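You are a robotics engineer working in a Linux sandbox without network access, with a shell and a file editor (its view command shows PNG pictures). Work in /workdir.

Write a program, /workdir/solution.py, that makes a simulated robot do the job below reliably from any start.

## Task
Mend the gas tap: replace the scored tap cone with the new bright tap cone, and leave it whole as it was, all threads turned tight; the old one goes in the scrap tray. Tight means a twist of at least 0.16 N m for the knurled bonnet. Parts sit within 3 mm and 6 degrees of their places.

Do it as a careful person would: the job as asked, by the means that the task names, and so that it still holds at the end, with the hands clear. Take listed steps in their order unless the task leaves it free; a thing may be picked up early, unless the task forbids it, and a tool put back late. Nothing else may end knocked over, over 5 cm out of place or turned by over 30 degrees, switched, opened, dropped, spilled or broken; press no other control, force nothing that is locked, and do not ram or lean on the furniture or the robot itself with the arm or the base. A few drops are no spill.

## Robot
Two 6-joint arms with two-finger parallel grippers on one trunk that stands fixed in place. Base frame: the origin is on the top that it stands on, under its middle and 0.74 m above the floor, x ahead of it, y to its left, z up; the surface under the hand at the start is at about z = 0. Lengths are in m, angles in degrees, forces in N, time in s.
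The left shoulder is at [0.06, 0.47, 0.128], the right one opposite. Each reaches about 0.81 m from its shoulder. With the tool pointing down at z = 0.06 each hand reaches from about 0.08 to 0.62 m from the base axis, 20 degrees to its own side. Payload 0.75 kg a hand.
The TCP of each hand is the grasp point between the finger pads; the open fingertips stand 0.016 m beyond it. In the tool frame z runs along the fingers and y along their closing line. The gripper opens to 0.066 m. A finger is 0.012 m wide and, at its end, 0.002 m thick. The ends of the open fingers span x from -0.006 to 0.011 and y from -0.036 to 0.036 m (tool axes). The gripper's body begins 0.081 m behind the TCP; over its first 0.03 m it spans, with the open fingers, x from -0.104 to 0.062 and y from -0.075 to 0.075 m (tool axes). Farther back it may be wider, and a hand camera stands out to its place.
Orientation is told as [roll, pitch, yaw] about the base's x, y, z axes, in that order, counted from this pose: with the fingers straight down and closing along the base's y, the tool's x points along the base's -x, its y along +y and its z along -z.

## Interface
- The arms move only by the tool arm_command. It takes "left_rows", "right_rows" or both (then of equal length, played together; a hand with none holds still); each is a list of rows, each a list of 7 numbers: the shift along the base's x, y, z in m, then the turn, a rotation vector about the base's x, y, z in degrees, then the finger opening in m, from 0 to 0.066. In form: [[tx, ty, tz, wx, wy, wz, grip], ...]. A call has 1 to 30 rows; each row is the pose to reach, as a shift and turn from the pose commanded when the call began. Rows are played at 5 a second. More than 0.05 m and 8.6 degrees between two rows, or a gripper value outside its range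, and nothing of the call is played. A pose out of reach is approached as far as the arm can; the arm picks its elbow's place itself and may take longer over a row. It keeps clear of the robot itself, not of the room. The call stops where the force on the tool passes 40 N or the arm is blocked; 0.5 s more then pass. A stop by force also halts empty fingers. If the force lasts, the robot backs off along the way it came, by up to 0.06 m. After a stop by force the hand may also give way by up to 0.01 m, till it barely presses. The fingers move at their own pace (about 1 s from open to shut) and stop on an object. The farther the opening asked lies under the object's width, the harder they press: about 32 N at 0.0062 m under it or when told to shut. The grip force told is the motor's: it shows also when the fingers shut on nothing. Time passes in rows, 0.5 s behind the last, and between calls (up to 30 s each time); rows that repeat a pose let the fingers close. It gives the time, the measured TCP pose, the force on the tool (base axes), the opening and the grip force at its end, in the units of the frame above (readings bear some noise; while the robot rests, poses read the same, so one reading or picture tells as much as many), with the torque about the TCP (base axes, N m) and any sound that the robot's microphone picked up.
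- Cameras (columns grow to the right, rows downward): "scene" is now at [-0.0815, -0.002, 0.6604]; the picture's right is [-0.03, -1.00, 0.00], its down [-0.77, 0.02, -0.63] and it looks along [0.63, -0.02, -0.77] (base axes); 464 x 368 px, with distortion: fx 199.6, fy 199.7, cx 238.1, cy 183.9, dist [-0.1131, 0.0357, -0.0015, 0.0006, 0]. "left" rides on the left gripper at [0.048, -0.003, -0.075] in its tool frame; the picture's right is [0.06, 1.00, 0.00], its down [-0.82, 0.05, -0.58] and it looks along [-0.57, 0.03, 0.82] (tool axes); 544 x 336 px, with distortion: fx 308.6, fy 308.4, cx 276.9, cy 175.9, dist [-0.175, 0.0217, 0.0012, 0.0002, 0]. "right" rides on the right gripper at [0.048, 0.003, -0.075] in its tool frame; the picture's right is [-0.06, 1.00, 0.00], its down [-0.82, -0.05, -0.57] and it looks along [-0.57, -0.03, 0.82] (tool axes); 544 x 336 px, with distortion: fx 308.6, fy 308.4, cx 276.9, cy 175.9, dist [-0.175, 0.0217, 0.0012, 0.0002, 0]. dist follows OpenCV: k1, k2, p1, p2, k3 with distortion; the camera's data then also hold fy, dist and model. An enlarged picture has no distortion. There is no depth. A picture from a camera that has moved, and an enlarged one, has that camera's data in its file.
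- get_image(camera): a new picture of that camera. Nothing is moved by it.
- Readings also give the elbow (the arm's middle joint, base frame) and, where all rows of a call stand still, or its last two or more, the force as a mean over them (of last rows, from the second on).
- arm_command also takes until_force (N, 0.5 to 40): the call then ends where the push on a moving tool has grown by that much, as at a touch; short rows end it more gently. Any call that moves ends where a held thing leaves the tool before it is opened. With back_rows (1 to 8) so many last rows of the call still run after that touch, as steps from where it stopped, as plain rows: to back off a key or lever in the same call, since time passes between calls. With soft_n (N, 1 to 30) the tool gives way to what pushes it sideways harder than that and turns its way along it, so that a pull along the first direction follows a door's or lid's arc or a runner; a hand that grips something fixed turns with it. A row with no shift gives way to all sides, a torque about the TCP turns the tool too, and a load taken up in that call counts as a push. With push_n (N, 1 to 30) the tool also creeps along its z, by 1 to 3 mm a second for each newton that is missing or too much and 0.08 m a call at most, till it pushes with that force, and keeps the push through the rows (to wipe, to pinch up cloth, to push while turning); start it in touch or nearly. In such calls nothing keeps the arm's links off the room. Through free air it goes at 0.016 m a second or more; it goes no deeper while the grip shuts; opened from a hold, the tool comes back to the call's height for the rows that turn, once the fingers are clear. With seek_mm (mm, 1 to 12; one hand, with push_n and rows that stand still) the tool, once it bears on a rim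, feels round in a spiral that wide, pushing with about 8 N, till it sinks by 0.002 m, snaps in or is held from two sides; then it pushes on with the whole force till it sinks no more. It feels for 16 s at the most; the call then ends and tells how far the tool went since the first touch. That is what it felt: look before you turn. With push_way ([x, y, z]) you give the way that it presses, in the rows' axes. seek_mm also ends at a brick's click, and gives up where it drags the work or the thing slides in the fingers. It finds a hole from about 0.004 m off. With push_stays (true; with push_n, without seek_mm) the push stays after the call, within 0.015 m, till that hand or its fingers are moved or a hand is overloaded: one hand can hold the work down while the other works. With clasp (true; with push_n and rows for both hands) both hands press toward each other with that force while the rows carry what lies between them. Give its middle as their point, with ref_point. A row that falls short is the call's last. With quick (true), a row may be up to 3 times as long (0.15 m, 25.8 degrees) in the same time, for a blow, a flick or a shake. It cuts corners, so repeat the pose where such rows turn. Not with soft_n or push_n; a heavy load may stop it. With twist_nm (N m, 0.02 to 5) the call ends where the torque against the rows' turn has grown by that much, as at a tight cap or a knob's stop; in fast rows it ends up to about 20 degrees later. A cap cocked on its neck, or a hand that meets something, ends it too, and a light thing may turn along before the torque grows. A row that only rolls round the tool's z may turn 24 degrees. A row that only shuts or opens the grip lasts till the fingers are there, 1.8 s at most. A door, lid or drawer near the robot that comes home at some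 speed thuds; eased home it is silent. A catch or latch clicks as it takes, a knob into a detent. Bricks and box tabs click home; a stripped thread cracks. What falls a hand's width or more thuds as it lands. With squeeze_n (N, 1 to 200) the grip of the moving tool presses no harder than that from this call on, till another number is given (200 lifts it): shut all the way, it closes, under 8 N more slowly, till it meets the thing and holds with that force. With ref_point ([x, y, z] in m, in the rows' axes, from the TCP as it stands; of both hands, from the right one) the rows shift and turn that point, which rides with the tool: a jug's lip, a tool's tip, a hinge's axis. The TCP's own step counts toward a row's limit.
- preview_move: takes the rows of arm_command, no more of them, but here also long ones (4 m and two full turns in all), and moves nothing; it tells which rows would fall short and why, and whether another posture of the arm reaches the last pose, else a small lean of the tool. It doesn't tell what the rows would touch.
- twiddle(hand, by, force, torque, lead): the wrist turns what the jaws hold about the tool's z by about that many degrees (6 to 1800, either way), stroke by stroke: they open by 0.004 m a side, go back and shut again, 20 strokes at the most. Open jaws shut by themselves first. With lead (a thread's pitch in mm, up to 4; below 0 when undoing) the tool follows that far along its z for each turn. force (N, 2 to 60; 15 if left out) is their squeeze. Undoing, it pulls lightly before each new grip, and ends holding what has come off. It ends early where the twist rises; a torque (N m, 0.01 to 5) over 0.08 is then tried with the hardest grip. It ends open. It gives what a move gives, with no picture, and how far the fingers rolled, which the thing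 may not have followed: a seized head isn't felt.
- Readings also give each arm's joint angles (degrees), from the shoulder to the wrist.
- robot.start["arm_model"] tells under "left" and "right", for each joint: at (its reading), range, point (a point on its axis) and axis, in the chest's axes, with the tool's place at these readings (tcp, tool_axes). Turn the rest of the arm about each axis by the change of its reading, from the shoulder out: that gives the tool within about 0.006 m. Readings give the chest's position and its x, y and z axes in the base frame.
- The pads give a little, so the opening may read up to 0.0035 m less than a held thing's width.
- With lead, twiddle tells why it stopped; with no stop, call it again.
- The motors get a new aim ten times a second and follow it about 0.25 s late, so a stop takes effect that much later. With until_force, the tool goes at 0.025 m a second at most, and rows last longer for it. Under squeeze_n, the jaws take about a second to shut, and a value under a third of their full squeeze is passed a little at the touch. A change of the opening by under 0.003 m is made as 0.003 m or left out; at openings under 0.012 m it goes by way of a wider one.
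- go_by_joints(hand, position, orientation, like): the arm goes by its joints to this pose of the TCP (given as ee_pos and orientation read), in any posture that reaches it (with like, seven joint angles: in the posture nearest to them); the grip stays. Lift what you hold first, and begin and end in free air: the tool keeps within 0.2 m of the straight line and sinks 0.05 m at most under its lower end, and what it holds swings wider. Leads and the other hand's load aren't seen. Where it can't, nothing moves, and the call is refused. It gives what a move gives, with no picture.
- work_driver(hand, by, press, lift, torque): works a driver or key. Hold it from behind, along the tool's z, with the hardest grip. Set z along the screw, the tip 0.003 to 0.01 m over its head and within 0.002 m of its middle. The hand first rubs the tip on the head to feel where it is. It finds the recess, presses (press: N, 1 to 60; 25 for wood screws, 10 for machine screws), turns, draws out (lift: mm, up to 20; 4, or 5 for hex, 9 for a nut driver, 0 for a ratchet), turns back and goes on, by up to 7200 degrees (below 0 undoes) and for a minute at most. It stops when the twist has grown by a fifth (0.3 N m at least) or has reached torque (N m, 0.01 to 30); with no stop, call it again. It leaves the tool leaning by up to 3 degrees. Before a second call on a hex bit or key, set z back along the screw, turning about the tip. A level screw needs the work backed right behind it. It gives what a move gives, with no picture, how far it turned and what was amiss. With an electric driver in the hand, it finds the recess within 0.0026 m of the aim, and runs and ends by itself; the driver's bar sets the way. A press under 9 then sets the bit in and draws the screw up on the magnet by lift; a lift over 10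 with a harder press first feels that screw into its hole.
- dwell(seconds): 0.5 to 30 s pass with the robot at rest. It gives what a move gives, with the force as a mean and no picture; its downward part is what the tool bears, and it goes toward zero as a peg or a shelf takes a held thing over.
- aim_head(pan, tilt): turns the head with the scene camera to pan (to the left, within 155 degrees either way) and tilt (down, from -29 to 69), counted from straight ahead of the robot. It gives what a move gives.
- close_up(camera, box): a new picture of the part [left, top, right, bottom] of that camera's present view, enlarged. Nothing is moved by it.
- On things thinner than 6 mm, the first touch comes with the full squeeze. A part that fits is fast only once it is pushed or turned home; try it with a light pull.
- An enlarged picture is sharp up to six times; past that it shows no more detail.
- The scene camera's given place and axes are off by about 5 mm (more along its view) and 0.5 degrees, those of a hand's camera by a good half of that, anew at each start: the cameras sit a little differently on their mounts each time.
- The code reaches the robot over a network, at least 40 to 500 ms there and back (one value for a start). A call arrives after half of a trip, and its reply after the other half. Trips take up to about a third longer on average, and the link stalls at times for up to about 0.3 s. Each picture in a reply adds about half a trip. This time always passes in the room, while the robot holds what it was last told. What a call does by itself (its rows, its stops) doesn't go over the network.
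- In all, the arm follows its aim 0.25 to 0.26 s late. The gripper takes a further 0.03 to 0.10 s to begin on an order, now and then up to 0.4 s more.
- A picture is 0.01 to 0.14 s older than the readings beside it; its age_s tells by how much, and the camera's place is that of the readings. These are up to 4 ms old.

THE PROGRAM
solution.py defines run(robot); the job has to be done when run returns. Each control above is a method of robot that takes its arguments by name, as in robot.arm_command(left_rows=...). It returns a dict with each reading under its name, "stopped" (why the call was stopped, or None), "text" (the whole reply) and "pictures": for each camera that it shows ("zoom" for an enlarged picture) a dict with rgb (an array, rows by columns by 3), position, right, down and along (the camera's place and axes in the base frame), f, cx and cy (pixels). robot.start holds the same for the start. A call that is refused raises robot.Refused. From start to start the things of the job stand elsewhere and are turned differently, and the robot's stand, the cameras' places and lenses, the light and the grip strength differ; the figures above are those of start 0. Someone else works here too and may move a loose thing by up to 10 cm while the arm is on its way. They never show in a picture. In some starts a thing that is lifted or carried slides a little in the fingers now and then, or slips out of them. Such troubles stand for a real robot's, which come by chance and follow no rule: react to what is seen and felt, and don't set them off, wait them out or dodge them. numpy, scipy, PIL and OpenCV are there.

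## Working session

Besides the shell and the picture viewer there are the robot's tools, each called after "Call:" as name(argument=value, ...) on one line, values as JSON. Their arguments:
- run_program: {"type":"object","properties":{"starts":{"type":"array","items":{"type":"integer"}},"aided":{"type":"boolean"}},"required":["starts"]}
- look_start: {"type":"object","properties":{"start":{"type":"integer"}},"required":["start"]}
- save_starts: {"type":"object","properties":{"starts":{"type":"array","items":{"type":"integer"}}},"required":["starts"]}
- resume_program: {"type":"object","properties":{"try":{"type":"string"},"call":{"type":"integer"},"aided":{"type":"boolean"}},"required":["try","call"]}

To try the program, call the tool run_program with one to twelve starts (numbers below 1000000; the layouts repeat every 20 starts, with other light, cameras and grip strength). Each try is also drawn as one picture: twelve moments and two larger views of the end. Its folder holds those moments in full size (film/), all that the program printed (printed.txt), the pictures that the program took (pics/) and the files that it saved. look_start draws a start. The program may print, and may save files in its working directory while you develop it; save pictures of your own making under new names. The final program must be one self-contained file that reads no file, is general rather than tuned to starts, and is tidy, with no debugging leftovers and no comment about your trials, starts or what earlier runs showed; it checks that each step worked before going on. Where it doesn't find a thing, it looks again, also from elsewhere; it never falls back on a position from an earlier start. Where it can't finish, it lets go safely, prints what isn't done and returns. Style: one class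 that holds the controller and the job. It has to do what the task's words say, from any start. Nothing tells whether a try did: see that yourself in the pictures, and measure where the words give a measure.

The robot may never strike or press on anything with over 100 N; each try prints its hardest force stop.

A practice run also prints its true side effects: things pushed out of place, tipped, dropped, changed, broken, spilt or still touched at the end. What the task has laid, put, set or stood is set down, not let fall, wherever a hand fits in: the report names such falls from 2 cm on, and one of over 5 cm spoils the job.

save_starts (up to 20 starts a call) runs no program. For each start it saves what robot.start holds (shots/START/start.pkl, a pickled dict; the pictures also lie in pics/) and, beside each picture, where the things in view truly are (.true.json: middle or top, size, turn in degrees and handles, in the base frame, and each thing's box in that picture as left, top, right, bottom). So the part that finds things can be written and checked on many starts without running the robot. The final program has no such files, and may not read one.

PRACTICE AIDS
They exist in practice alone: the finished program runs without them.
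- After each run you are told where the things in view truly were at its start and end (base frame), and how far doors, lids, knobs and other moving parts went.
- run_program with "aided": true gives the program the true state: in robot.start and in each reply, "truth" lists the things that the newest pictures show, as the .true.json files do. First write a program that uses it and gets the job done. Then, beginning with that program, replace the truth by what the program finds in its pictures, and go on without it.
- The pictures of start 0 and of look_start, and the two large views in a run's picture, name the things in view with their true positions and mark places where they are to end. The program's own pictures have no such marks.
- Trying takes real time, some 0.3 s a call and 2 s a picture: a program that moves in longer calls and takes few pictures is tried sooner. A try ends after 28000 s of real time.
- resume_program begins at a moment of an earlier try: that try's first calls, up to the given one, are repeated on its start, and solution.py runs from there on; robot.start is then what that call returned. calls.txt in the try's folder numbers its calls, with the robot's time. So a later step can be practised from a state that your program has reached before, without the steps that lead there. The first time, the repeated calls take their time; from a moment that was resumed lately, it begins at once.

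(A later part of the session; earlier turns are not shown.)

```bash
cd /workdir; cat src/20_arm.py
```

```text
class TapRepair:
    """The controller of both arms and the job."""

    def __init__(self, robot):
        self.robot = robot
        self.reading = robot.start
        self.arms = {side: self.make_arm(side) for side in ("left", "right")}
        for arm in self.arms.values():
            view, (place, axes) = make_view(robot.start["pictures"][arm.side]), self.read_pose(arm)
            arm.mount = axes.T @ (view.origin - place), axes.T @ view.axes
        self.tap = None
        self.tap_axes = np.eye(3)

    # ---------------------------------------------------------------- kinematics

    def make_arm(self, side):
        model = self.robot.start["arm_model"][side]
        chest = np.array(self.reading["chest position"])
        chest_axes = np.array(self.reading["chest axes"]).T

        def rows(key):
            return np.array([model[key][k] for k in JOINTS], float)

        return SimpleNamespace(
            side=side, zero=np.radians(rows("at")), limits=np.radians(rows("range")),
            points=chest + rows("point") @ chest_axes.T, axes=unit(rows("axis") @ chest_axes.T),
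            tcp=chest + chest_axes @ model["tcp"],
            tool=Rotation.from_matrix(chest_axes @ np.array(model["tool_axes"]).T).as_matrix(),
            errors=np.zeros(len(ARM_SPREAD)), certainty=np.diag(ARM_SPREAD ** -2.0),
            aim=None, lag=JOINT_LAG.copy(), lag_spread=JOINT_LAG_SPREAD[:, :, None] ** 2 * np.eye(2),
             grip=float(np.clip(self.reading[side + "_finger_gap"], 0, OPEN)), held=None)

    def forward(self, arm, joints):
        """Place, axes and Jacobian of the tool at these joint angles."""
        rotation, shift, axes, points = np.eye(3), np.zeros(3), [], []
        for axis, point, angle in zip(arm.axes, arm.points, joints - arm.zero):
            axes.append(rotation @ axis)
            points.append(rotation @ point + shift)
            step = turn(axis * angle)
            shift = shift + rotation @ (point - step @ point)
            rotation = rotation @ step
        place = rotation @ arm.tcp + shift
        return place, rotation @ arm.tool, np.vstack([np.cross(axes, place - points).T, np.transpose(axes)])

    def inverse(self, arm, place, axes, joints):
        """Joint angles for a tool pose, near the given ones, and by how much they miss it."""
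        for _ in range(40):
            now, now_axes, jacobian = self.forward(arm, joints)
            miss = np.r_[place - now, turn_vector(axes @ now_axes.T)]
            if np.abs(miss).max() < 1e-6:
                break
            step = np.linalg.solve(jacobian.T @ jacobian + 1e-6 * np.eye(6), jacobian.T @ miss)
            joints = np.clip(joints + step * min(1.0, 0.3 / np.abs(step).max()), *arm.limits.T)
        return joints, np.linalg.norm(miss)

    def read_pose(self, arm):
        axes = Rotation.from_euler("xyz", self.reading[arm.side + "_orientation"], degrees=True).as_matrix()
        return np.array(self.reading[arm.side + "_ee_pos"]), axes @ TOOL_DOWN

    def joints(self, arm):
        """The joint readings, sharpened by the reading of the pose."""
        told = np.radians(np.array(self.reading[arm.side + "_joint angles"])[JOINTS])
        return self.inverse(arm, *self.read_pose(arm), told)[0]

    def true_pose(self, arm, joints=None, errors=None):
        errors = arm.errors if errors is None else errors
        place, axes, _ = self.forward(arm, (self.joints(arm) if joints is None else joints) + errors[:6])
        return place + np.r_[errors[12:14], 0.0], axes

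    def joints_for(self, arm, place, axes, near):
        joints, miss = self.inverse(arm, place - np.r_[arm.errors[12:14], 0.0], axes, near + arm.errors[:6])
        return joints - arm.errors[:6], miss

    # ---------------------------------------------------------------- moving

    def call(self, control, **arguments):
        reply = getattr(self.robot, control)(**arguments)
        if "left_ee_pos" in reply:
            self.reading = reply
        return reply

    def force(self, arm):
        return np.array(self.reading[arm.side + "_wrist_force"])

    def gap(self, arm):
        return self.reading[arm.side + "_finger_gap"]

    def take_aim(self, arm):
        """Command the pose that is read, so that the commanded pose is known."""
        arm.aim = self.joints(arm)
        self.call("go_by_joints", hand=arm.side, position=self.reading[arm.side + "_ee_pos"],
                  orientation=self.reading[arm.side + "_orientation"], like=self.reading[arm.side + "_joint angles"])

    def play_aims(self, arm, aims, **options):
        """Play these joint aims as rows."""
        place, axes, _ = self.forward(arm, arm.aim)
        rows = []
        for aim in aims:
            row, row_axes, _ = self.forward(arm, aim)
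            rows.append(np.r_[row - place, np.degrees(turn_vector(row_axes @ axes.T)), arm.grip].tolist())
        stopped = self.call("arm_command", **{arm.side + "_rows": rows}, **options)["stopped"]
        arm.aim = aims[-1]
        if stopped or "push_n" in options:
            self.take_aim(arm)
        return stopped

    def follow(self, arm, poses, learn=True):
        """Go through true tool poses, aiming ahead of each joint by what friction holds it back."""
        joints, aim, way, aims = self.joints(arm), arm.aim, np.zeros(6), []
        for place, axes in poses:
            goal, miss = self.joints_for(arm, place, axes, joints)
            if miss > 5 * MM:
                raise RuntimeError(f"a place is out of the {arm.side} arm's reach")
            moves = np.abs(goal - joints) > JOINT_GRAIN
            way = np.where(moves, np.sign(goal - joints), way)
            joints = np.where(moves, goal, joints)
            aim = np.where(moves, goal + arm.lag[:, 0] + way * arm.lag[:, 1], aim)
            aims.append(aim)
        stopped = self.play_aims(arm, aims)
        if learn and not stopped:
            self.learn_lag(arm, way)
        return stopped

    def learn_lag(self, arm, way):
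        """Filter each moved joint's sag and play from how far it stayed behind its aim."""
        lags = arm.aim - self.joints(arm)
        for joint in np.flatnonzero(way):
            slope = np.array([1.0, way[joint]])
            spread = arm.lag_spread[joint] + np.diag(np.radians([0.13, 0.01]) ** 2)
            gain = spread @ slope / (slope @ spread @ slope + np.radians(0.15) ** 2)
            arm.lag[joint] += gain * np.clip(lags[joint] - slope @ arm.lag[joint], -0.012, 0.012)
            arm.lag_spread[joint] = spread - np.outer(gain, slope @ spread)
        arm.lag = np.clip(arm.lag, JOINT_LAG - 3 * JOINT_LAG_SPREAD, JOINT_LAG + 3 * JOINT_LAG_SPREAD)

    def relax(self, arm):
        """Aim into the middle of the friction's play, so that the tool stays where it is."""
        self.play_aims(arm, [self.joints(arm) + arm.lag[:, 0]])

    def slide(self, arm, place, axes, step=5 * MM, watch=None):
        """Go straight up or down to a place in short steps, steering out what friction leaves."""
        way = np.sign(place[2] - self.true_pose(arm)[0][2])
        for _ in range(60):
            height = self.true_pose(arm)[0][2]
            left = way * (place[2] - height)
            if left < 0.9 * MM:
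                return None
            stride = min(step, max(left / 2, min(left, 2 * MM)))
            stopped = self.follow(arm, [(np.r_[place[:2], height + way * stride], axes)])
            if watch: watch()
            if stopped or way * self.force(arm)[2] < -14:
                return stopped or 'blocked'

    def move(self, arm, *stations, step=0.02):
        """Go in straight lines through these (place, axes) stations."""
        place, axes = self.true_pose(arm)
        poses = []
        for goal, goal_axes in stations:
            shift, swing = goal - place, turn_vector(goal_axes @ axes.T)
            count = max(1, math.ceil(np.linalg.norm(shift) / step), math.ceil(np.linalg.norm(swing) / 0.09))
            poses += [(place + shift * k / count, turn(swing * k / count) @ axes) for k in range(1, count + 1)]
            place, axes = goal, goal_axes
        for first in range(0, len(poses), 28):
            stopped = self.follow(arm, poses[first:first + 28])
            if stopped:
                return stopped
        return None

    def set_grip(self, arm, opening, **options):
        arm.grip = float(np.clip(opening, 0, OPEN))
        return self.play_aims(arm, [arm.aim] * 2, **options)

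    # ---------------------------------------------------------------- hand cameras

    def camera_in_tool(self, arm, errors):
        origin, axes = arm.mount
        return origin + errors[6:9], turn(errors[9:12]) @ axes

    def camera_pose(self, arm, view, errors):
        place, axes = self.true_pose(arm, view.joints, errors)
        origin, camera_axes = self.camera_in_tool(arm, errors)
        return place + axes @ origin, axes @ camera_axes

    def place_view(self, arm, view):
        view.in_tool = self.camera_in_tool(arm, arm.errors)
        view.origin, view.axes = self.camera_pose(arm, view, arm.errors)
        return view

    def look(self, arm, box=None):
        """A picture from the arm's camera, with the camera's true pose."""
        if box is None:
            view = make_view(self.call("get_image", camera=arm.side)["pictures"][arm.side])
        else:
            view = make_view(self.call("close_up", camera=arm.side, box=box)["pictures"]["zoom"])
        axes = view.axes @ arm.mount[1].T
        view.joints = self.inverse(arm, view.origin - axes @ arm.mount[0], axes, self.joints(arm))[0]
        view.gap = self.gap(arm)
        return self.place_view(arm, view)

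    def calibrate_fingers(self, arm, view):
        """Learn from the open fingers where the camera sits on the hand."""
        edges, shifts = finger_edges(), grid(9 * MM, 7 * MM, 12 * MM, step=MM)
        guess = arm.errors.copy()
        guess[6:9] -= shifts[np.argmax(best_shift(view, edges, view.in_tool, shifts, 3))]
        rough = align(view, lambda pose: edges, lambda errors: self.camera_in_tool(arm, errors),
                      guess, arm.certainty, (4, 3))
        fit = align(view, lambda pose: edges, lambda errors: self.camera_in_tool(arm, errors),
                    rough.state, arm.certainty, (2, 2))
        if fit.support > 0.8:
            arm.errors, arm.certainty = fit.state, fit.information
        return fit

    def tap_hides(self, eye, points):
        return (behind_box(eye, points, (-22 * MM, -22 * MM, 0.03), (22 * MM, 22 * MM, self.stack_top + 3 * MM))
                | behind_box(eye, points, (-50 * MM, -30 * MM, 9 * MM), (50 * MM, 30 * MM, 42 * MM))
                | behind_box(eye, points, (-15 * MM, -64 * MM, 9 * MM), (15 * MM, 64 * MM, 42 * MM)))

    stack_top = 0.138

    def plate_edges(self, eye):
        """The edges of the tap's plate that show from this place, in the tap's frame."""
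        half, edges = np.array(PLATE) * (1, 1, 0), []
        for outward in np.array([(1, 0, 0), (-1, 0, 0), (0, 1, 0), (0, -1, 0)], float):
            middle, side = outward * half, np.cross(UP, outward) * half
            middle[2] = 0.0 if (eye - middle) @ outward > 0 else PLATE[2]
            edges.append(edge_line(middle - side, middle + side, outward, GREENER, round(np.linalg.norm(side) / (2 * MM))))
        for x, y in ((1, 1), (1, -1), (-1, 1), (-1, -1)):
            edges.append(edge_circle((41 * MM * x, 66 * MM * y, PLATE[2] + 0.8 * MM), 4.5 * MM, BRIGHTER, 10))
        edges = np.concatenate(edges)
        return edges[~self.tap_hides(eye, edges[:, 0])]

    def in_tap(self, pose):
        return self.tap_axes.T @ (pose[0] - self.tap), self.tap_axes.T @ pose[1]

    def plate_votes(self, view, pose, reach):
        """For each shift of the picture within reach, how well its colours fit the plate and its clamp."""
        red, green, blue = np.moveaxis(view.image, 2, 0) + 5
        mat = np.float32((green > 1.25 * red) & (green > 1.05 * blue))
        clamp = np.float32((blue > 1.5 * red) & (blue > 1.3 * green))
        grey = (1 - mat) * (1 - clamp) * (red < 1.2 * green)
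        around = grid(66 * MM, 90 * MM, 0, step=4 * MM) + 4 * MM * UP
        around = around[~self.tap_hides(pose[0], around)]
        inside = (np.abs(around[:, :2]) < PLATE[:2]).all(1)
        jaws = np.concatenate([grid(2 * MM, 20 * MM, 0, step=2 * MM) + (30 * MM * side, 0, 30 * MM) for side in (-1, 1)])
        votes = 0
        for points, fits, weight in ((around[inside], grey - mat, 1), (around[~inside], mat - grey, 1), (jaws, clamp, 2)):
            pixels = np.round(project(view, points, pose)).astype(int)
            pixels = pixels[in_picture(view, pixels)]
            marks = np.zeros(mat.shape, np.float32)
            np.add.at(marks, (pixels[:, 1], pixels[:, 0]), weight)
            votes = votes + cv2.matchTemplate(np.pad(np.float32(fits), reach), marks, cv2.TM_CCORR)
        return votes

    def calibrate_arm(self, arm, view, search=False):
        """Learn the arm's errors from a view of the plate."""
        count = len(arm.errors)
        start = np.r_[arm.errors, np.zeros(6)]
        information = np.diag(np.r_[np.zeros(count), VIEW_SPREAD ** -2.0])
        information[:count, :count] = arm.certainty
        place = self.true_pose(arm, view.joints)[0]

        def pose_at(state):
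            origin, axes = self.camera_pose(arm, view, state[:count])
            swing = turn(state[-3:])
            return self.in_tap((place + swing @ (origin - place) + state[-6:-3], swing @ axes))

        def edges_at(pose):
            edges = self.plate_edges(pose[0])
            return edges[~behind_fingers(view, project(view, edges[:, 0], pose), view.gap)]

        if search:
            origin, axes = pose_at(start)
            tries = []
            for roll in np.radians([-6, -3, 0, 3, 6]):
                pose = origin, turn(UP * roll) @ axes
                _, score, _, spot = cv2.minMaxLoc(self.plate_votes(view, pose, 50))
                tries.append((score, pose, np.array(spot) - 50))
            _, pose, shift = max(tries, key=lambda entry: entry[0])
            corners = np.array(PLATE) * [(1, 1, 1), (1, -1, 1), (-1, 1, 1), (-1, -1, 1)]
            seen = project(view, corners, pose) + shift
            slopes = np.column_stack([(project(view, corners, pose_at(start + step)) - project(view, corners, (origin, axes))).ravel()
                                      for step in 1e-5 * np.eye(len(start))]) / 1e-5
            misses = (seen - project(view, corners, (origin, axes))).ravel()
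            start = start + np.linalg.solve(information + slopes.T @ slopes / 9, slopes.T @ misses / 9)
        fit = align(view, edges_at, pose_at, start, information, (8, 8, 6, 4, 3, 2, 2) if search else (6, 4, 3, 2, 2))
        if fit.support > 0.6 and fit.count > 40:
            arm.errors = fit.state[:count]
            arm.certainty = np.linalg.inv(np.linalg.inv(fit.information)[:count, :count])
            self.place_view(arm, view)
        return fit
```

```bash
cd /workdir; for f in dev/rec.py dev/lib1.py dev/e12.py dev/e13b.py dev/e14.py dev/L.py dev/prof.py dev/vv.py dev/lay.py; do echo "#### $f"; cat $f; done; python3 dev/lay.py
```

```text
#### dev/rec.py


# ---- development only
import pickle, sys, traceback
np.set_printoptions(suppress=True, linewidth=200, precision=2)
class Rec:
    def __init__(s, robot):
        s.r = robot; s.start = robot.start; s.Refused = robot.Refused; s.log = [('start', {}, s.strip(robot.start))]
    def strip(s, r):
        r = dict(r); r['pictures'] = {k: {a: b for a, b in p.items() if a != 'rgb'} for k, p in r['pictures'].items()}; return r
    def __getattr__(s, name):
        def f(**k):
            r = getattr(s.r, name)(**k); s.log.append((name, k, s.strip(r))); return r
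        return f
LOG = []
def log(*a): LOG.append(' '.join(str(x) for x in a))
def truth(job, name, r=None):
    for t in (r or job.reading).get('truth', []):
        if t['name'] == name and 'centre' in t: return np.array(t['centre'])
def show(job, arm, tag=''):
    r = job.reading; h = arm.side; p, R = job.true_pose(arm)
    extra = [l for l in r['text'].split('\n') if not l.startswith(('clock', 'left_', 'right_', 'chest', 'head', 'left joints', 'right joints'))]
    log(tag, 't', r['clock'], 'p-tap', (p - job.tap) * 1e3, 'z', np.degrees(R[:2, 2]), 'F', r[h + '_wrist_force'], 'M', r[h + '_moment'], 'gap', r[h + '_finger_gap'], r[h + '_grasp_force'], r['stopped'] or '', extra or '')
def run(robot):
    rec = Rec(robot)
    try: experiment(rec)
    except Exception: log(traceback.format_exc()); print(traceback.format_exc()[-600:])
    finally:
        if type(robot).__name__ != 'Replay':
            pickle.dump(rec.log, open('calls.pkl', 'wb')); open('log.txt', 'w').write('\n'.join(LOG) + '\n')
def setup(robot, side=None):
    job = TapRepair(robot); job.tap = truth(job, 'tap knob') * [1, 1, 0]
    side = side or ('left' if job.tap[1] >= 0 else 'right')
    for a in job.arms.values():
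        s = 1 if a.side == 'left' else -1; job.take_aim(a)
        job.move(a, (np.array([0.22, 0.3 * s, 0.26]), tool_axes(0)))
    arm = job.arms[side]; d = job.tap - arm.points[1]; yaw = math.atan2(d[1], d[0]); s = 1 if side == 'left' else -1
    job.move(arm, (np.array([0.2, 0.28 * s, 0.22]), tool_axes(yaw)))
    f = job.calibrate_fingers(arm, job.look(arm)); log('fingers', f.support, arm.errors[6:9] * 1e3)
    for k, (dy, back, z) in enumerate([(0, .09, .2), (50, .08, .19), (-30, .08, .19), (0, .09, .13), (0, .05, .18)]):
        y = yaw + s * math.radians(dy)
        job.move(arm, (job.tap - back * np.array([math.cos(y), math.sin(y), 0]) + z * UP, tool_axes(y)))
        v = job.look(arm); p0 = job.true_pose(arm)[0]; f = job.calibrate_arm(arm, v, k == 0)
        log('cal', round(f.support, 2), f.count, 'dp', (job.true_pose(arm)[0] - p0) * 1e3, 'dq', np.degrees(arm.errors[:6]), arm.errors[6:9] * 1e3, arm.errors[12:] * 1e3, 'view', f.state[-6:-3] * 1e3, np.degrees(f.state[-3:]))
    return job, arm, yaw
#### dev/lib1.py
def zoom(job, arm, P, half):
    v = job.look(arm) if not hasattr(arm, 'v0') else arm.v0
    arm.v0 = v; v.joints = job.joints(arm); job.place_view(arm, v)
    u = project(v, P); c = np.clip(u, (half * 1.62, half), (544 - half * 1.62, 336 - half))
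    return job.look(arm, [int(c[0] - half * 1.62), int(c[1] - half), int(c[0] + half * 1.62), int(c[1] + half)])
VIEWS = []
def keep(tag, v, job=None, arm=None):
    d = dict(vars(v), image=np.uint8(np.clip(v.image + .5, 0, 255)))
    if job: d['tool'] = job.true_pose(arm); d['tap'] = job.tap; d['truth'] = job.reading.get('truth')
    VIEWS.append((tag, d)); pickle.dump(VIEWS, open('views.pkl', 'wb'))
def st(job, arm, P):
    p, A = job.true_pose(arm); u = unit((p - arm.points[1]) * [1, 1, 0]); e = (p - P) * 1e3
    return '%d:%.1f,%.1f(%.0f)' % (round(p[2] * 1e3), e @ u, e @ np.cross(UP, u), job.force(arm)[2])
def slide(job, arm, P, R, tag, **k):
    out = []
    r = job.slide(arm, P, R, watch=lambda: out.append(st(job, arm, P)), **k); log(tag, ' '.join(out), r or '')
def grab(job, arm, P, R, tag, opening=OPEN, above=0.03, **k):
    arm.grip = opening
    job.move(arm, (P + above * UP, R)); slide(job, arm, P, R, tag + ' in'); job.relax(arm)
    job.set_grip(arm, 0, **k); show(job, arm, tag + ' shut')
def push(job, arm, n, rows=8, **k):
    return job.play_aims(arm, [arm.aim] * rows, push_n=n, **k)
def rise(job, arm, dz, tag, **k):
    p, R = job.true_pose(arm); slide(job, arm, p + dz * UP, R, tag + ' up', **k)
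def put(job, arm, P, R, tag, opening=OPEN):
    p, _ = job.true_pose(arm)
    job.move(arm, (np.r_[P[:2], p[2]], R), (P + 0.03 * UP, R)); slide(job, arm, P + 0.004 * UP, R, tag + ' down')
    push(job, arm, 2); show(job, arm, tag + ' down'); job.relax(arm)
    job.set_grip(arm, opening); show(job, arm, tag + ' open')
    job.move(arm, (job.true_pose(arm)[0] + 0.06 * UP, R))
def roll(job, arm, deg, step=20, **k):
    n = math.ceil(abs(deg) / step)
    return job.play_aims(arm, [arm.aim + np.r_[np.zeros(5), math.radians(deg) * i / n] for i in range(1, n + 1)], **k)
def tr(job, arm):
    r = job.call('get_image', camera=arm.side)
    log('   j', job.reading[arm.side + '_joint angles'][-1], [(x['name'], ((np.array(x['centre']) - job.tap) * 1e3).round().tolist(), x['yaw'], x['tilt']) for x in r['truth'] if 'centre' in x and x['name'] not in ('leaflet', 'scrap tray') and np.linalg.norm(np.array(x['centre'])[:2] - job.tap[:2]) < 0.06])
#### dev/e12.py
def strip_top(robot):
    job, arm, yaw = setup(robot); R = tool_axes(yaw); T = job.tap; u = np.array([math.cos(yaw), math.sin(yaw), 0])
    grab(job, arm, T + 0.137 * UP + 0.002 * u, R, 'knob')
    rise(job, arm, 0.03, 'knob')
    put(job, arm, np.array([0.17, 0.12, 0.020]), R, 'knob')
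    job.move(arm, (np.array([0.17, 0.12, 0.2]), R), (T + 0.17 * UP, R)); roll(job, arm, -160)
    R1 = tool_axes(yaw - 2.8)
    grab(job, arm, T + 0.09 * UP, R1, 'bonnet', above=0.06); tr(job, arm)
    for k in range(4):
        roll(job, arm, 160); roll(job, arm, 160 if k < 3 else 10); show(job, arm, 'roll'); tr(job, arm)
        if k < 3:
            job.set_grip(arm, 0.052); roll(job, arm, -160); roll(job, arm, -160); job.set_grip(arm, 0)
    p, A = job.true_pose(arm)
    slide(job, arm, np.r_[T[:2], p[2] + 0.07], A, 'bonnet up'); tr(job, arm)
    keep('bonnet held', job.look(arm), job, arm)
    job.move(arm, (T - 0.06 * u + 0.17 * UP, A)); roll(job, arm, -np.degrees(job.joints(arm)[5]))
    put(job, arm, np.array([0.15, 0.03, 0.032]), R, 'bonnet')
    job.move(arm, (np.array([0.15, 0.03, 0.2]), R))
    return job, arm, yaw, R, T, u
#### dev/e13b.py
def views(job, arm, Q, R, h, tag, spots=((0.045, 0.02), (0.01, 0.06))):
    u = -R[:, 0]
    for back, z in spots:
        job.move(arm, (Q + (h + z) * UP - back * u, R))
        keep(tag, zoom(job, arm, Q + (h - 0.015) * UP, 80), job, arm)
def strip_rest(job, arm, R, T, u):
    job.move(arm, (T + 0.16 * UP - 0.03 * u, R))
    grab(job, arm, T + 0.120 * UP + 0.002 * u, R, 'spindle', 0.03)
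    rise(job, arm, 0.025, 'spindle'); keep('spindle held', zoom(job, arm, job.true_pose(arm)[0] - 0.015 * UP, 80), job, arm)
    put(job, arm, np.array([0.24, 0.15, 0.037]), R, 'spindle', 0.04)
    arm.grip = OPEN
    job.move(arm, (np.array([0.24, 0.15, 0.16]), R))
    if 0: views(job, arm, T, R, 0.09, 'spring')
    job.move(arm, (T + 0.13 * UP, R))
    grab(job, arm, T + 0.088 * UP + 0.002 * u, R, 'spring', 0.03, squeeze_n=8)
    rise(job, arm, 0.03, 'spring'); keep('spring held', zoom(job, arm, job.true_pose(arm)[0] - 0.015 * UP, 80), job, arm); tr(job, arm)
    put(job, arm, np.array([0.2, 0.22, 0.018]), R, 'spring', 0.04)
    arm.grip = OPEN
    job.move(arm, (np.array([0.2, 0.22, 0.16]), R))
    if 0: views(job, arm, T, R, 0.09, 'cone')
    job.move(arm, (T + 0.13 * UP, R))
    grab(job, arm, T + 0.093 * UP + 0.002 * u, R, 'cone', 0.03, squeeze_n=200)
    rise(job, arm, 0.04, 'cone'); keep('cone held', zoom(job, arm, job.true_pose(arm)[0] - 0.025 * UP, 80), job, arm); tr(job, arm)
    put(job, arm, np.array([0.25, 0.3, 0.049]), R, 'cone', 0.04)
    arm.grip = OPEN
    job.move(arm, (np.array([0.25, 0.3, 0.16]), R))
    if 0: views(job, arm, T, R, 0.07, 'seat')
#### dev/e14.py
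def where(job, arm, name, Q):
    d = Q - arm.points[1]; R = tool_axes(math.atan2(d[1], d[0])); p, A = job.true_pose(arm)
    job.move(arm, (p * [1, 1, 0] + 0.17 * UP, A), (Q + 0.17 * UP + 0.04 * R[:, 0], R), (Q + 0.1 * UP + 0.03 * R[:, 0], R))
    t = truth(job, name, job.call('get_image', camera=arm.side))
    return (Q if t is None else t * [1, 1, 0]), R
def bring(job, arm, name, Q, h, R, T, clear, opening=0.04, off=0.002, **k):
    Q, R2 = where(job, arm, name, np.r_[Q, 0])
    grab(job, arm, Q + h * UP - off * R2[:, 0], R2, name, opening, **k); h = job.true_pose(arm)[0][2]
    p, A = job.true_pose(arm); P = T - off * R[:, 0]
    job.move(arm, (p * [1, 1, 0] + (clear + h + 0.005) * UP, A), (P + (clear + h) * UP, R))
    job.follow(arm, [(P + (clear + h - 0.003) * UP, R)]); tr(job, arm)
    return P, h
def experiment(robot):
    job, arm, yaw, R, T, u = strip_top(robot)
    strip_rest(job, arm, R, T, u)
    for name, Q, h, clear, seat, k in (('bright tap cone', (.444, .187), 0.050, 0.09, 0.044, dict(squeeze_n=200)), ('tap spring', (.201, .22), 0.019, 0.11, 0.070, dict(squeeze_n=8)), ('tap spindle', (.24, .152), 0.036, 0.11, 0.083, dict(squeeze_n=200))):
        P, h = bring(job, arm, name, Q, h, R, T, clear, **k)
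        slide(job, arm, P + (seat + h + 0.002) * UP, R, name + ' insert'); push(job, arm, 2, 5); show(job, arm, 'seated h %.1f' % (h * 1e3)); job.relax(arm)
        job.set_grip(arm, 0.035); rise(job, arm, 0.03, 'off', step=0.01); tr(job, arm)
    P, h = bring(job, arm, 'knurled bonnet', (.151, .03), 0.028, R, T, 0.145, OPEN, 0)
    roll(job, arm, 160); R1 = tool_axes(yaw + 2.8)
    slide(job, arm, P + (0.066 + h) * UP, R1, 'bonnet insert'); push(job, arm, 4, 5); show(job, arm, 'seated h %.1f' % (h * 1e3)); tr(job, arm)
    for k in range(6):
        for half in range(2):
            s = roll(job, arm, -160, step=12, push_n=4, twist_nm=0.2); show(job, arm, 'screw'); tr(job, arm)
            if s: break
        if s: break
        job.relax(arm); job.set_grip(arm, 0.052); roll(job, arm, 160); roll(job, arm, 160); job.set_grip(arm, 0)
    for k in range(4):
        roll(job, arm, -3); show(job, arm, 'more'); tr(job, arm)
    job.relax(arm); job.set_grip(arm, 0.056); p, A = job.true_pose(arm); job.move(arm, (p + 0.07 * UP, A)); roll(job, arm, -np.degrees(job.joints(arm)[5]))
    P, h = bring(job, arm, 'tap knob', (.168, .124), 0.021, R, T, 0.145, OPEN)
    slide(job, arm, P + (0.118 + h) * UP, R, 'knob insert')
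    for n in (3, 8, 14, 20, 28):
        push(job, arm, n, 6); show(job, arm, 'press h %.1f' % (h * 1e3)); tr(job, arm)
    job.relax(arm); job.set_grip(arm, 0.056); rise(job, arm, 0.025, 'off', step=0.01); tr(job, arm)
#### dev/L.py
import pickle,sys,glob,json,numpy as np,math,cv2
from types import SimpleNamespace
G={}; exec(''.join(open(f).read() for f in sorted(glob.glob('/workdir/src/*.py'))),G); globals().update(G)
np.set_printoptions(suppress=True,linewidth=200,precision=2)
def loadviews(f):
    out=[]
    for t,d in pickle.load(open(f,'rb')):
        v=SimpleNamespace(**d); v.image=np.float32(v.image); v.tag=t; out.append(v)
    return out
def crop(v,pts,good=None,size=400,pad=14,flip=True,text='',centre=None):
    c=(pts.max(0)+pts.min(0))/2; h=(pts.max(0)-pts.min(0)).max()/2+pad; s=size/(2*h); sg=-1 if flip else 1
    M=np.array([[sg*s,0,size/2-sg*s*c[0]],[0,sg*s,size/2-sg*s*c[1]]])
    im=cv2.warpAffine(np.uint8(np.clip(v.image[...,::-1],0,255)),M,(size,size),flags=cv2.INTER_CUBIC)
    for k,p in enumerate(pts@M[:,:2].T+M[:,2]):
        cv2.circle(im,(int(p[0]*16),int(p[1]*16)),20,(255,0,255) if good is None or good[k] else (0,255,255),-1,cv2.LINE_AA,4)
    for i,t in enumerate(text.split('\n')): cv2.putText(im,t,(3,13+14*i),0,0.45,(0,255,255),1)
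    return im
def sheet(ims,cols,f='/tmp/m.png'):
    h=max(i.shape[0] for i in ims);w=max(i.shape[1] for i in ims)
    W=np.zeros((h*((len(ims)+cols-1)//cols),w*cols,3),np.uint8)
    for k,i in enumerate(ims): W[h*(k//cols):h*(k//cols)+i.shape[0],w*(k%cols):w*(k%cols)+i.shape[1]]=i
    cv2.imwrite(f,W)
#### dev/prof.py
from L import *
V=loadviews('views020.pkl')
S=dict(cone=([(7.5,0),(11,26),(5.5,26),(5.5,46),(4.7,48)],[(7.5,0),(11,26),(4.7,48)]),
 spindle=([(11,0),(11,12),(4,12),(4,44),(3.2,46)],[(11,0),(11,12),(3.2,46)]),
 bonnet=([(20,0),(20,39)],[(20,0),(20,39),(4.7,39)]),
 knob=([(18,0),(18,19),(15,22)],[(18,0),(18,19),(15,22)]),
 spring=([(9,0),(9,13)],[(9,0),(9,13)]),
 neck=([(15,-18),(15,0)],[(15,0),(11.5,0)]))
T=np.array([.38,.05,0]); ims=[]
for i,n,P in ((10,'spindle',(.24,.153,0)),(11,'spring',(.201,.22,0)),(12,'cone',(.251,.301,0)),(13,'cone',(.444,.187,0)),(14,'bonnet',(.15,.033,0)),(15,'knob',(.169,.125,0)),(2,'spring',T+.07*UP),(5,'cone',T+.044*UP),(8,'neck',T+.068*UP)):
    v=V[i]; pr,rims=[np.array(a)*MM for a in S[n]]; P=np.array(P)
    k=2 if i>9 else 0
    f=align(v,lambda pose:round_edges(pr,rims,pose[0]),lambda s:(v.origin-P-np.r_[s,0],v.axes),np.zeros(2),np.eye(2)/((3 if k else .01)*MM)**2,(10,6,4,3,2))
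    print(n,f.state*1e3,f.support)
    ims.append(crop(v,project(v,f.edges[:,0],f.pose),f.good,text=n))
sheet(ims,3)
#### dev/vv.py
import pickle,sys,cv2,numpy as np
# vv.py folder cols scale [indices]
V=pickle.load(open(sys.argv[1]+'/views.pkl','rb'));cols=int(sys.argv[2]);sc=float(sys.argv[3])
idx=[int(a) for a in sys.argv[4:]] or range(len(V))
ims=[]
for i in idx:
    t,v=V[i];im=cv2.resize(v['image'][::-1,::-1,::-1],None,fx=sc,fy=sc,interpolation=cv2.INTER_AREA if sc<1 else cv2.INTER_CUBIC)
    cv2.putText(im,f'{i} {t}',(3,14),0,0.5,(0,255,255),1);ims.append(im)
h=max(i.shape[0] for i in ims);w=max(i.shape[1] for i in ims)
W=np.zeros((h*((len(ims)+cols-1)//cols),w*cols,3),np.uint8)
for k,i in enumerate(ims): W[h*(k//cols):h*(k//cols)+i.shape[0],w*(k%cols):w*(k%cols)+i.shape[1]]=i
cv2.imwrite('/tmp/m.png',W)
for t,v in V:
    if v.get('truth'): print(t,[(x['name'],x['centre'],x['yaw']) for x in v['truth'] if 'centre' in x and x['name'] not in ('leaflet','scrap tray')])
#### dev/lay.py
import json,pickle,glob,numpy as np
L={}
for s in range(20):
    th={}
    for f in glob.glob(f'shots/{s}/pics/*.true.json'):
        for t in json.load(open(f))['things']:
            if 'centre' in t: th[t['name']]=t
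    L[s]=th
if __name__=='__main__':
  for s,th in L.items():
    g=lambda n:(np.round(th[n]['centre'][:2],3).tolist(),th[n]['yaw']) if n in th else None
    print(s,'tap',g('tap knob'),'cone',g('bright tap cone'),'tray',g('scrap tray'),'leaf',g('leaflet'))
  print(L[0]['leaflet'])
0 tap ([0.33, 0.05], -90.0) cone ([0.42, 0.033], -86.0) tray ([0.313, -0.21], -57.0) leaf ([0.564, 0.106], -92.0)
1 tap ([0.38, -0.1], -90.0) cone ([0.51, -0.07], -59.0) tray ([0.401, -0.329], -80.0) leaf ([0.663, -0.11], -87.0)
2 tap ([0.28, -0.05], -90.0) cone ([0.312, 0.092], 94.0) tray ([0.317, -0.316], -85.0) leaf ([0.536, -0.022], -82.0)
3 tap ([0.38, -0.05], -90.0) cone ([0.373, 0.054], 85.0) tray ([0.288, -0.277], -57.0) leaf ([0.576, -0.103], -88.0)
4 tap ([0.38, -0.05], -90.0) cone ([0.366, 0.054], 105.0) tray ([0.392, -0.272], -106.0) leaf ([0.631, -0.125], -102.0)
5 tap ([0.28, 0.05], -90.0) cone ([0.153, 0.115], -49.0) tray ([0.368, -0.211], -90.0) leaf ([0.46, 0.15], -94.0)
6 tap ([0.28, 0.05], -90.0) cone ([0.386, 0.105], 70.0) tray ([0.15, -0.174], -99.0) leaf ([0.547, -0.077], -96.0)
7 tap ([0.33, 0.1], -90.0) cone ([0.237, 0.211], 154.0) tray ([0.2, -0.01], -74.0) leaf ([0.542, 0.187], -106.0)
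8 tap ([0.38, 0.05], -90.0) cone ([0.444, 0.187], 90.0) tray ([0.246, -0.146], -117.0) leaf ([0.632, 0.149], -90.0)
9 tap ([0.33, 0.0], -90.0) cone ([0.212, 0.16], 60.0) tray ([0.316, -0.194], -97.0) leaf ([0.605, 0.013], -92.0)
10 tap ([0.33, 0.0], -90.0) cone ([0.235, 0.088], -87.0) tray ([0.303, -0.182], -104.0) leaf ([0.587, 0.095], -75.0)
11 tap ([0.33, 0.1], -90.0) cone ([0.3, 0.213], -4.0) tray ([0.191, -0.118], -102.0) leaf ([0.57, 0.077], -77.0)
12 tap ([0.38, -0.05], -90.0) cone ([0.396, 0.056], 7.0) tray ([0.271, -0.241], -112.0) leaf ([0.63, -0.082], -104.0)
13 tap ([0.38, -0.1], -90.0) cone ([0.246, 0.016], -70.0) tray ([0.261, -0.305], -124.0) leaf ([0.617, -0.195], -73.0)
14 tap ([0.38, -0.1], -90.0) cone ([0.228, -0.079], -78.0) tray ([0.324, -0.295], -108.0) leaf ([0.661, 0.016], -80.0)
15 tap ([0.33, -0.05], -90.0) cone ([0.371, 0.213], -53.0) tray ([0.203, -0.16], -73.0) leaf ([0.565, 0.013], -73.0)
16 tap ([0.33, -0.05], -90.0) cone ([0.285, 0.074], -163.0) tray ([0.302, -0.336], -103.0) leaf ([0.552, -0.076], -90.0)
17 tap ([0.33, 0.1], -90.0) cone ([0.297, 0.205], -77.0) tray ([0.279, -0.177], -101.0) leaf ([0.568, 0.002], -79.0)
18 tap ([0.38, 0.05], -90.0) cone ([0.445, 0.34], -137.0) tray ([0.434, -0.228], -88.0) leaf ([0.636, 0.05], -84.0)
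19 tap ([0.28, -0.05], -90.0) cone ([0.384, 0.11], 26.0) tray ([0.183, -0.295], -125.0) leaf ([0.548, 0.068], -101.0)
{'name': 'leaflet', 'centre': [0.564, 0.106, 0.133], 'size': [0.42, 0.193, 0.265], 'yaw': -92.0, 'tilt': 0, 'foot_top_z': [0.0, 0.265], 'box': [68, 154, 411, 394]}
```

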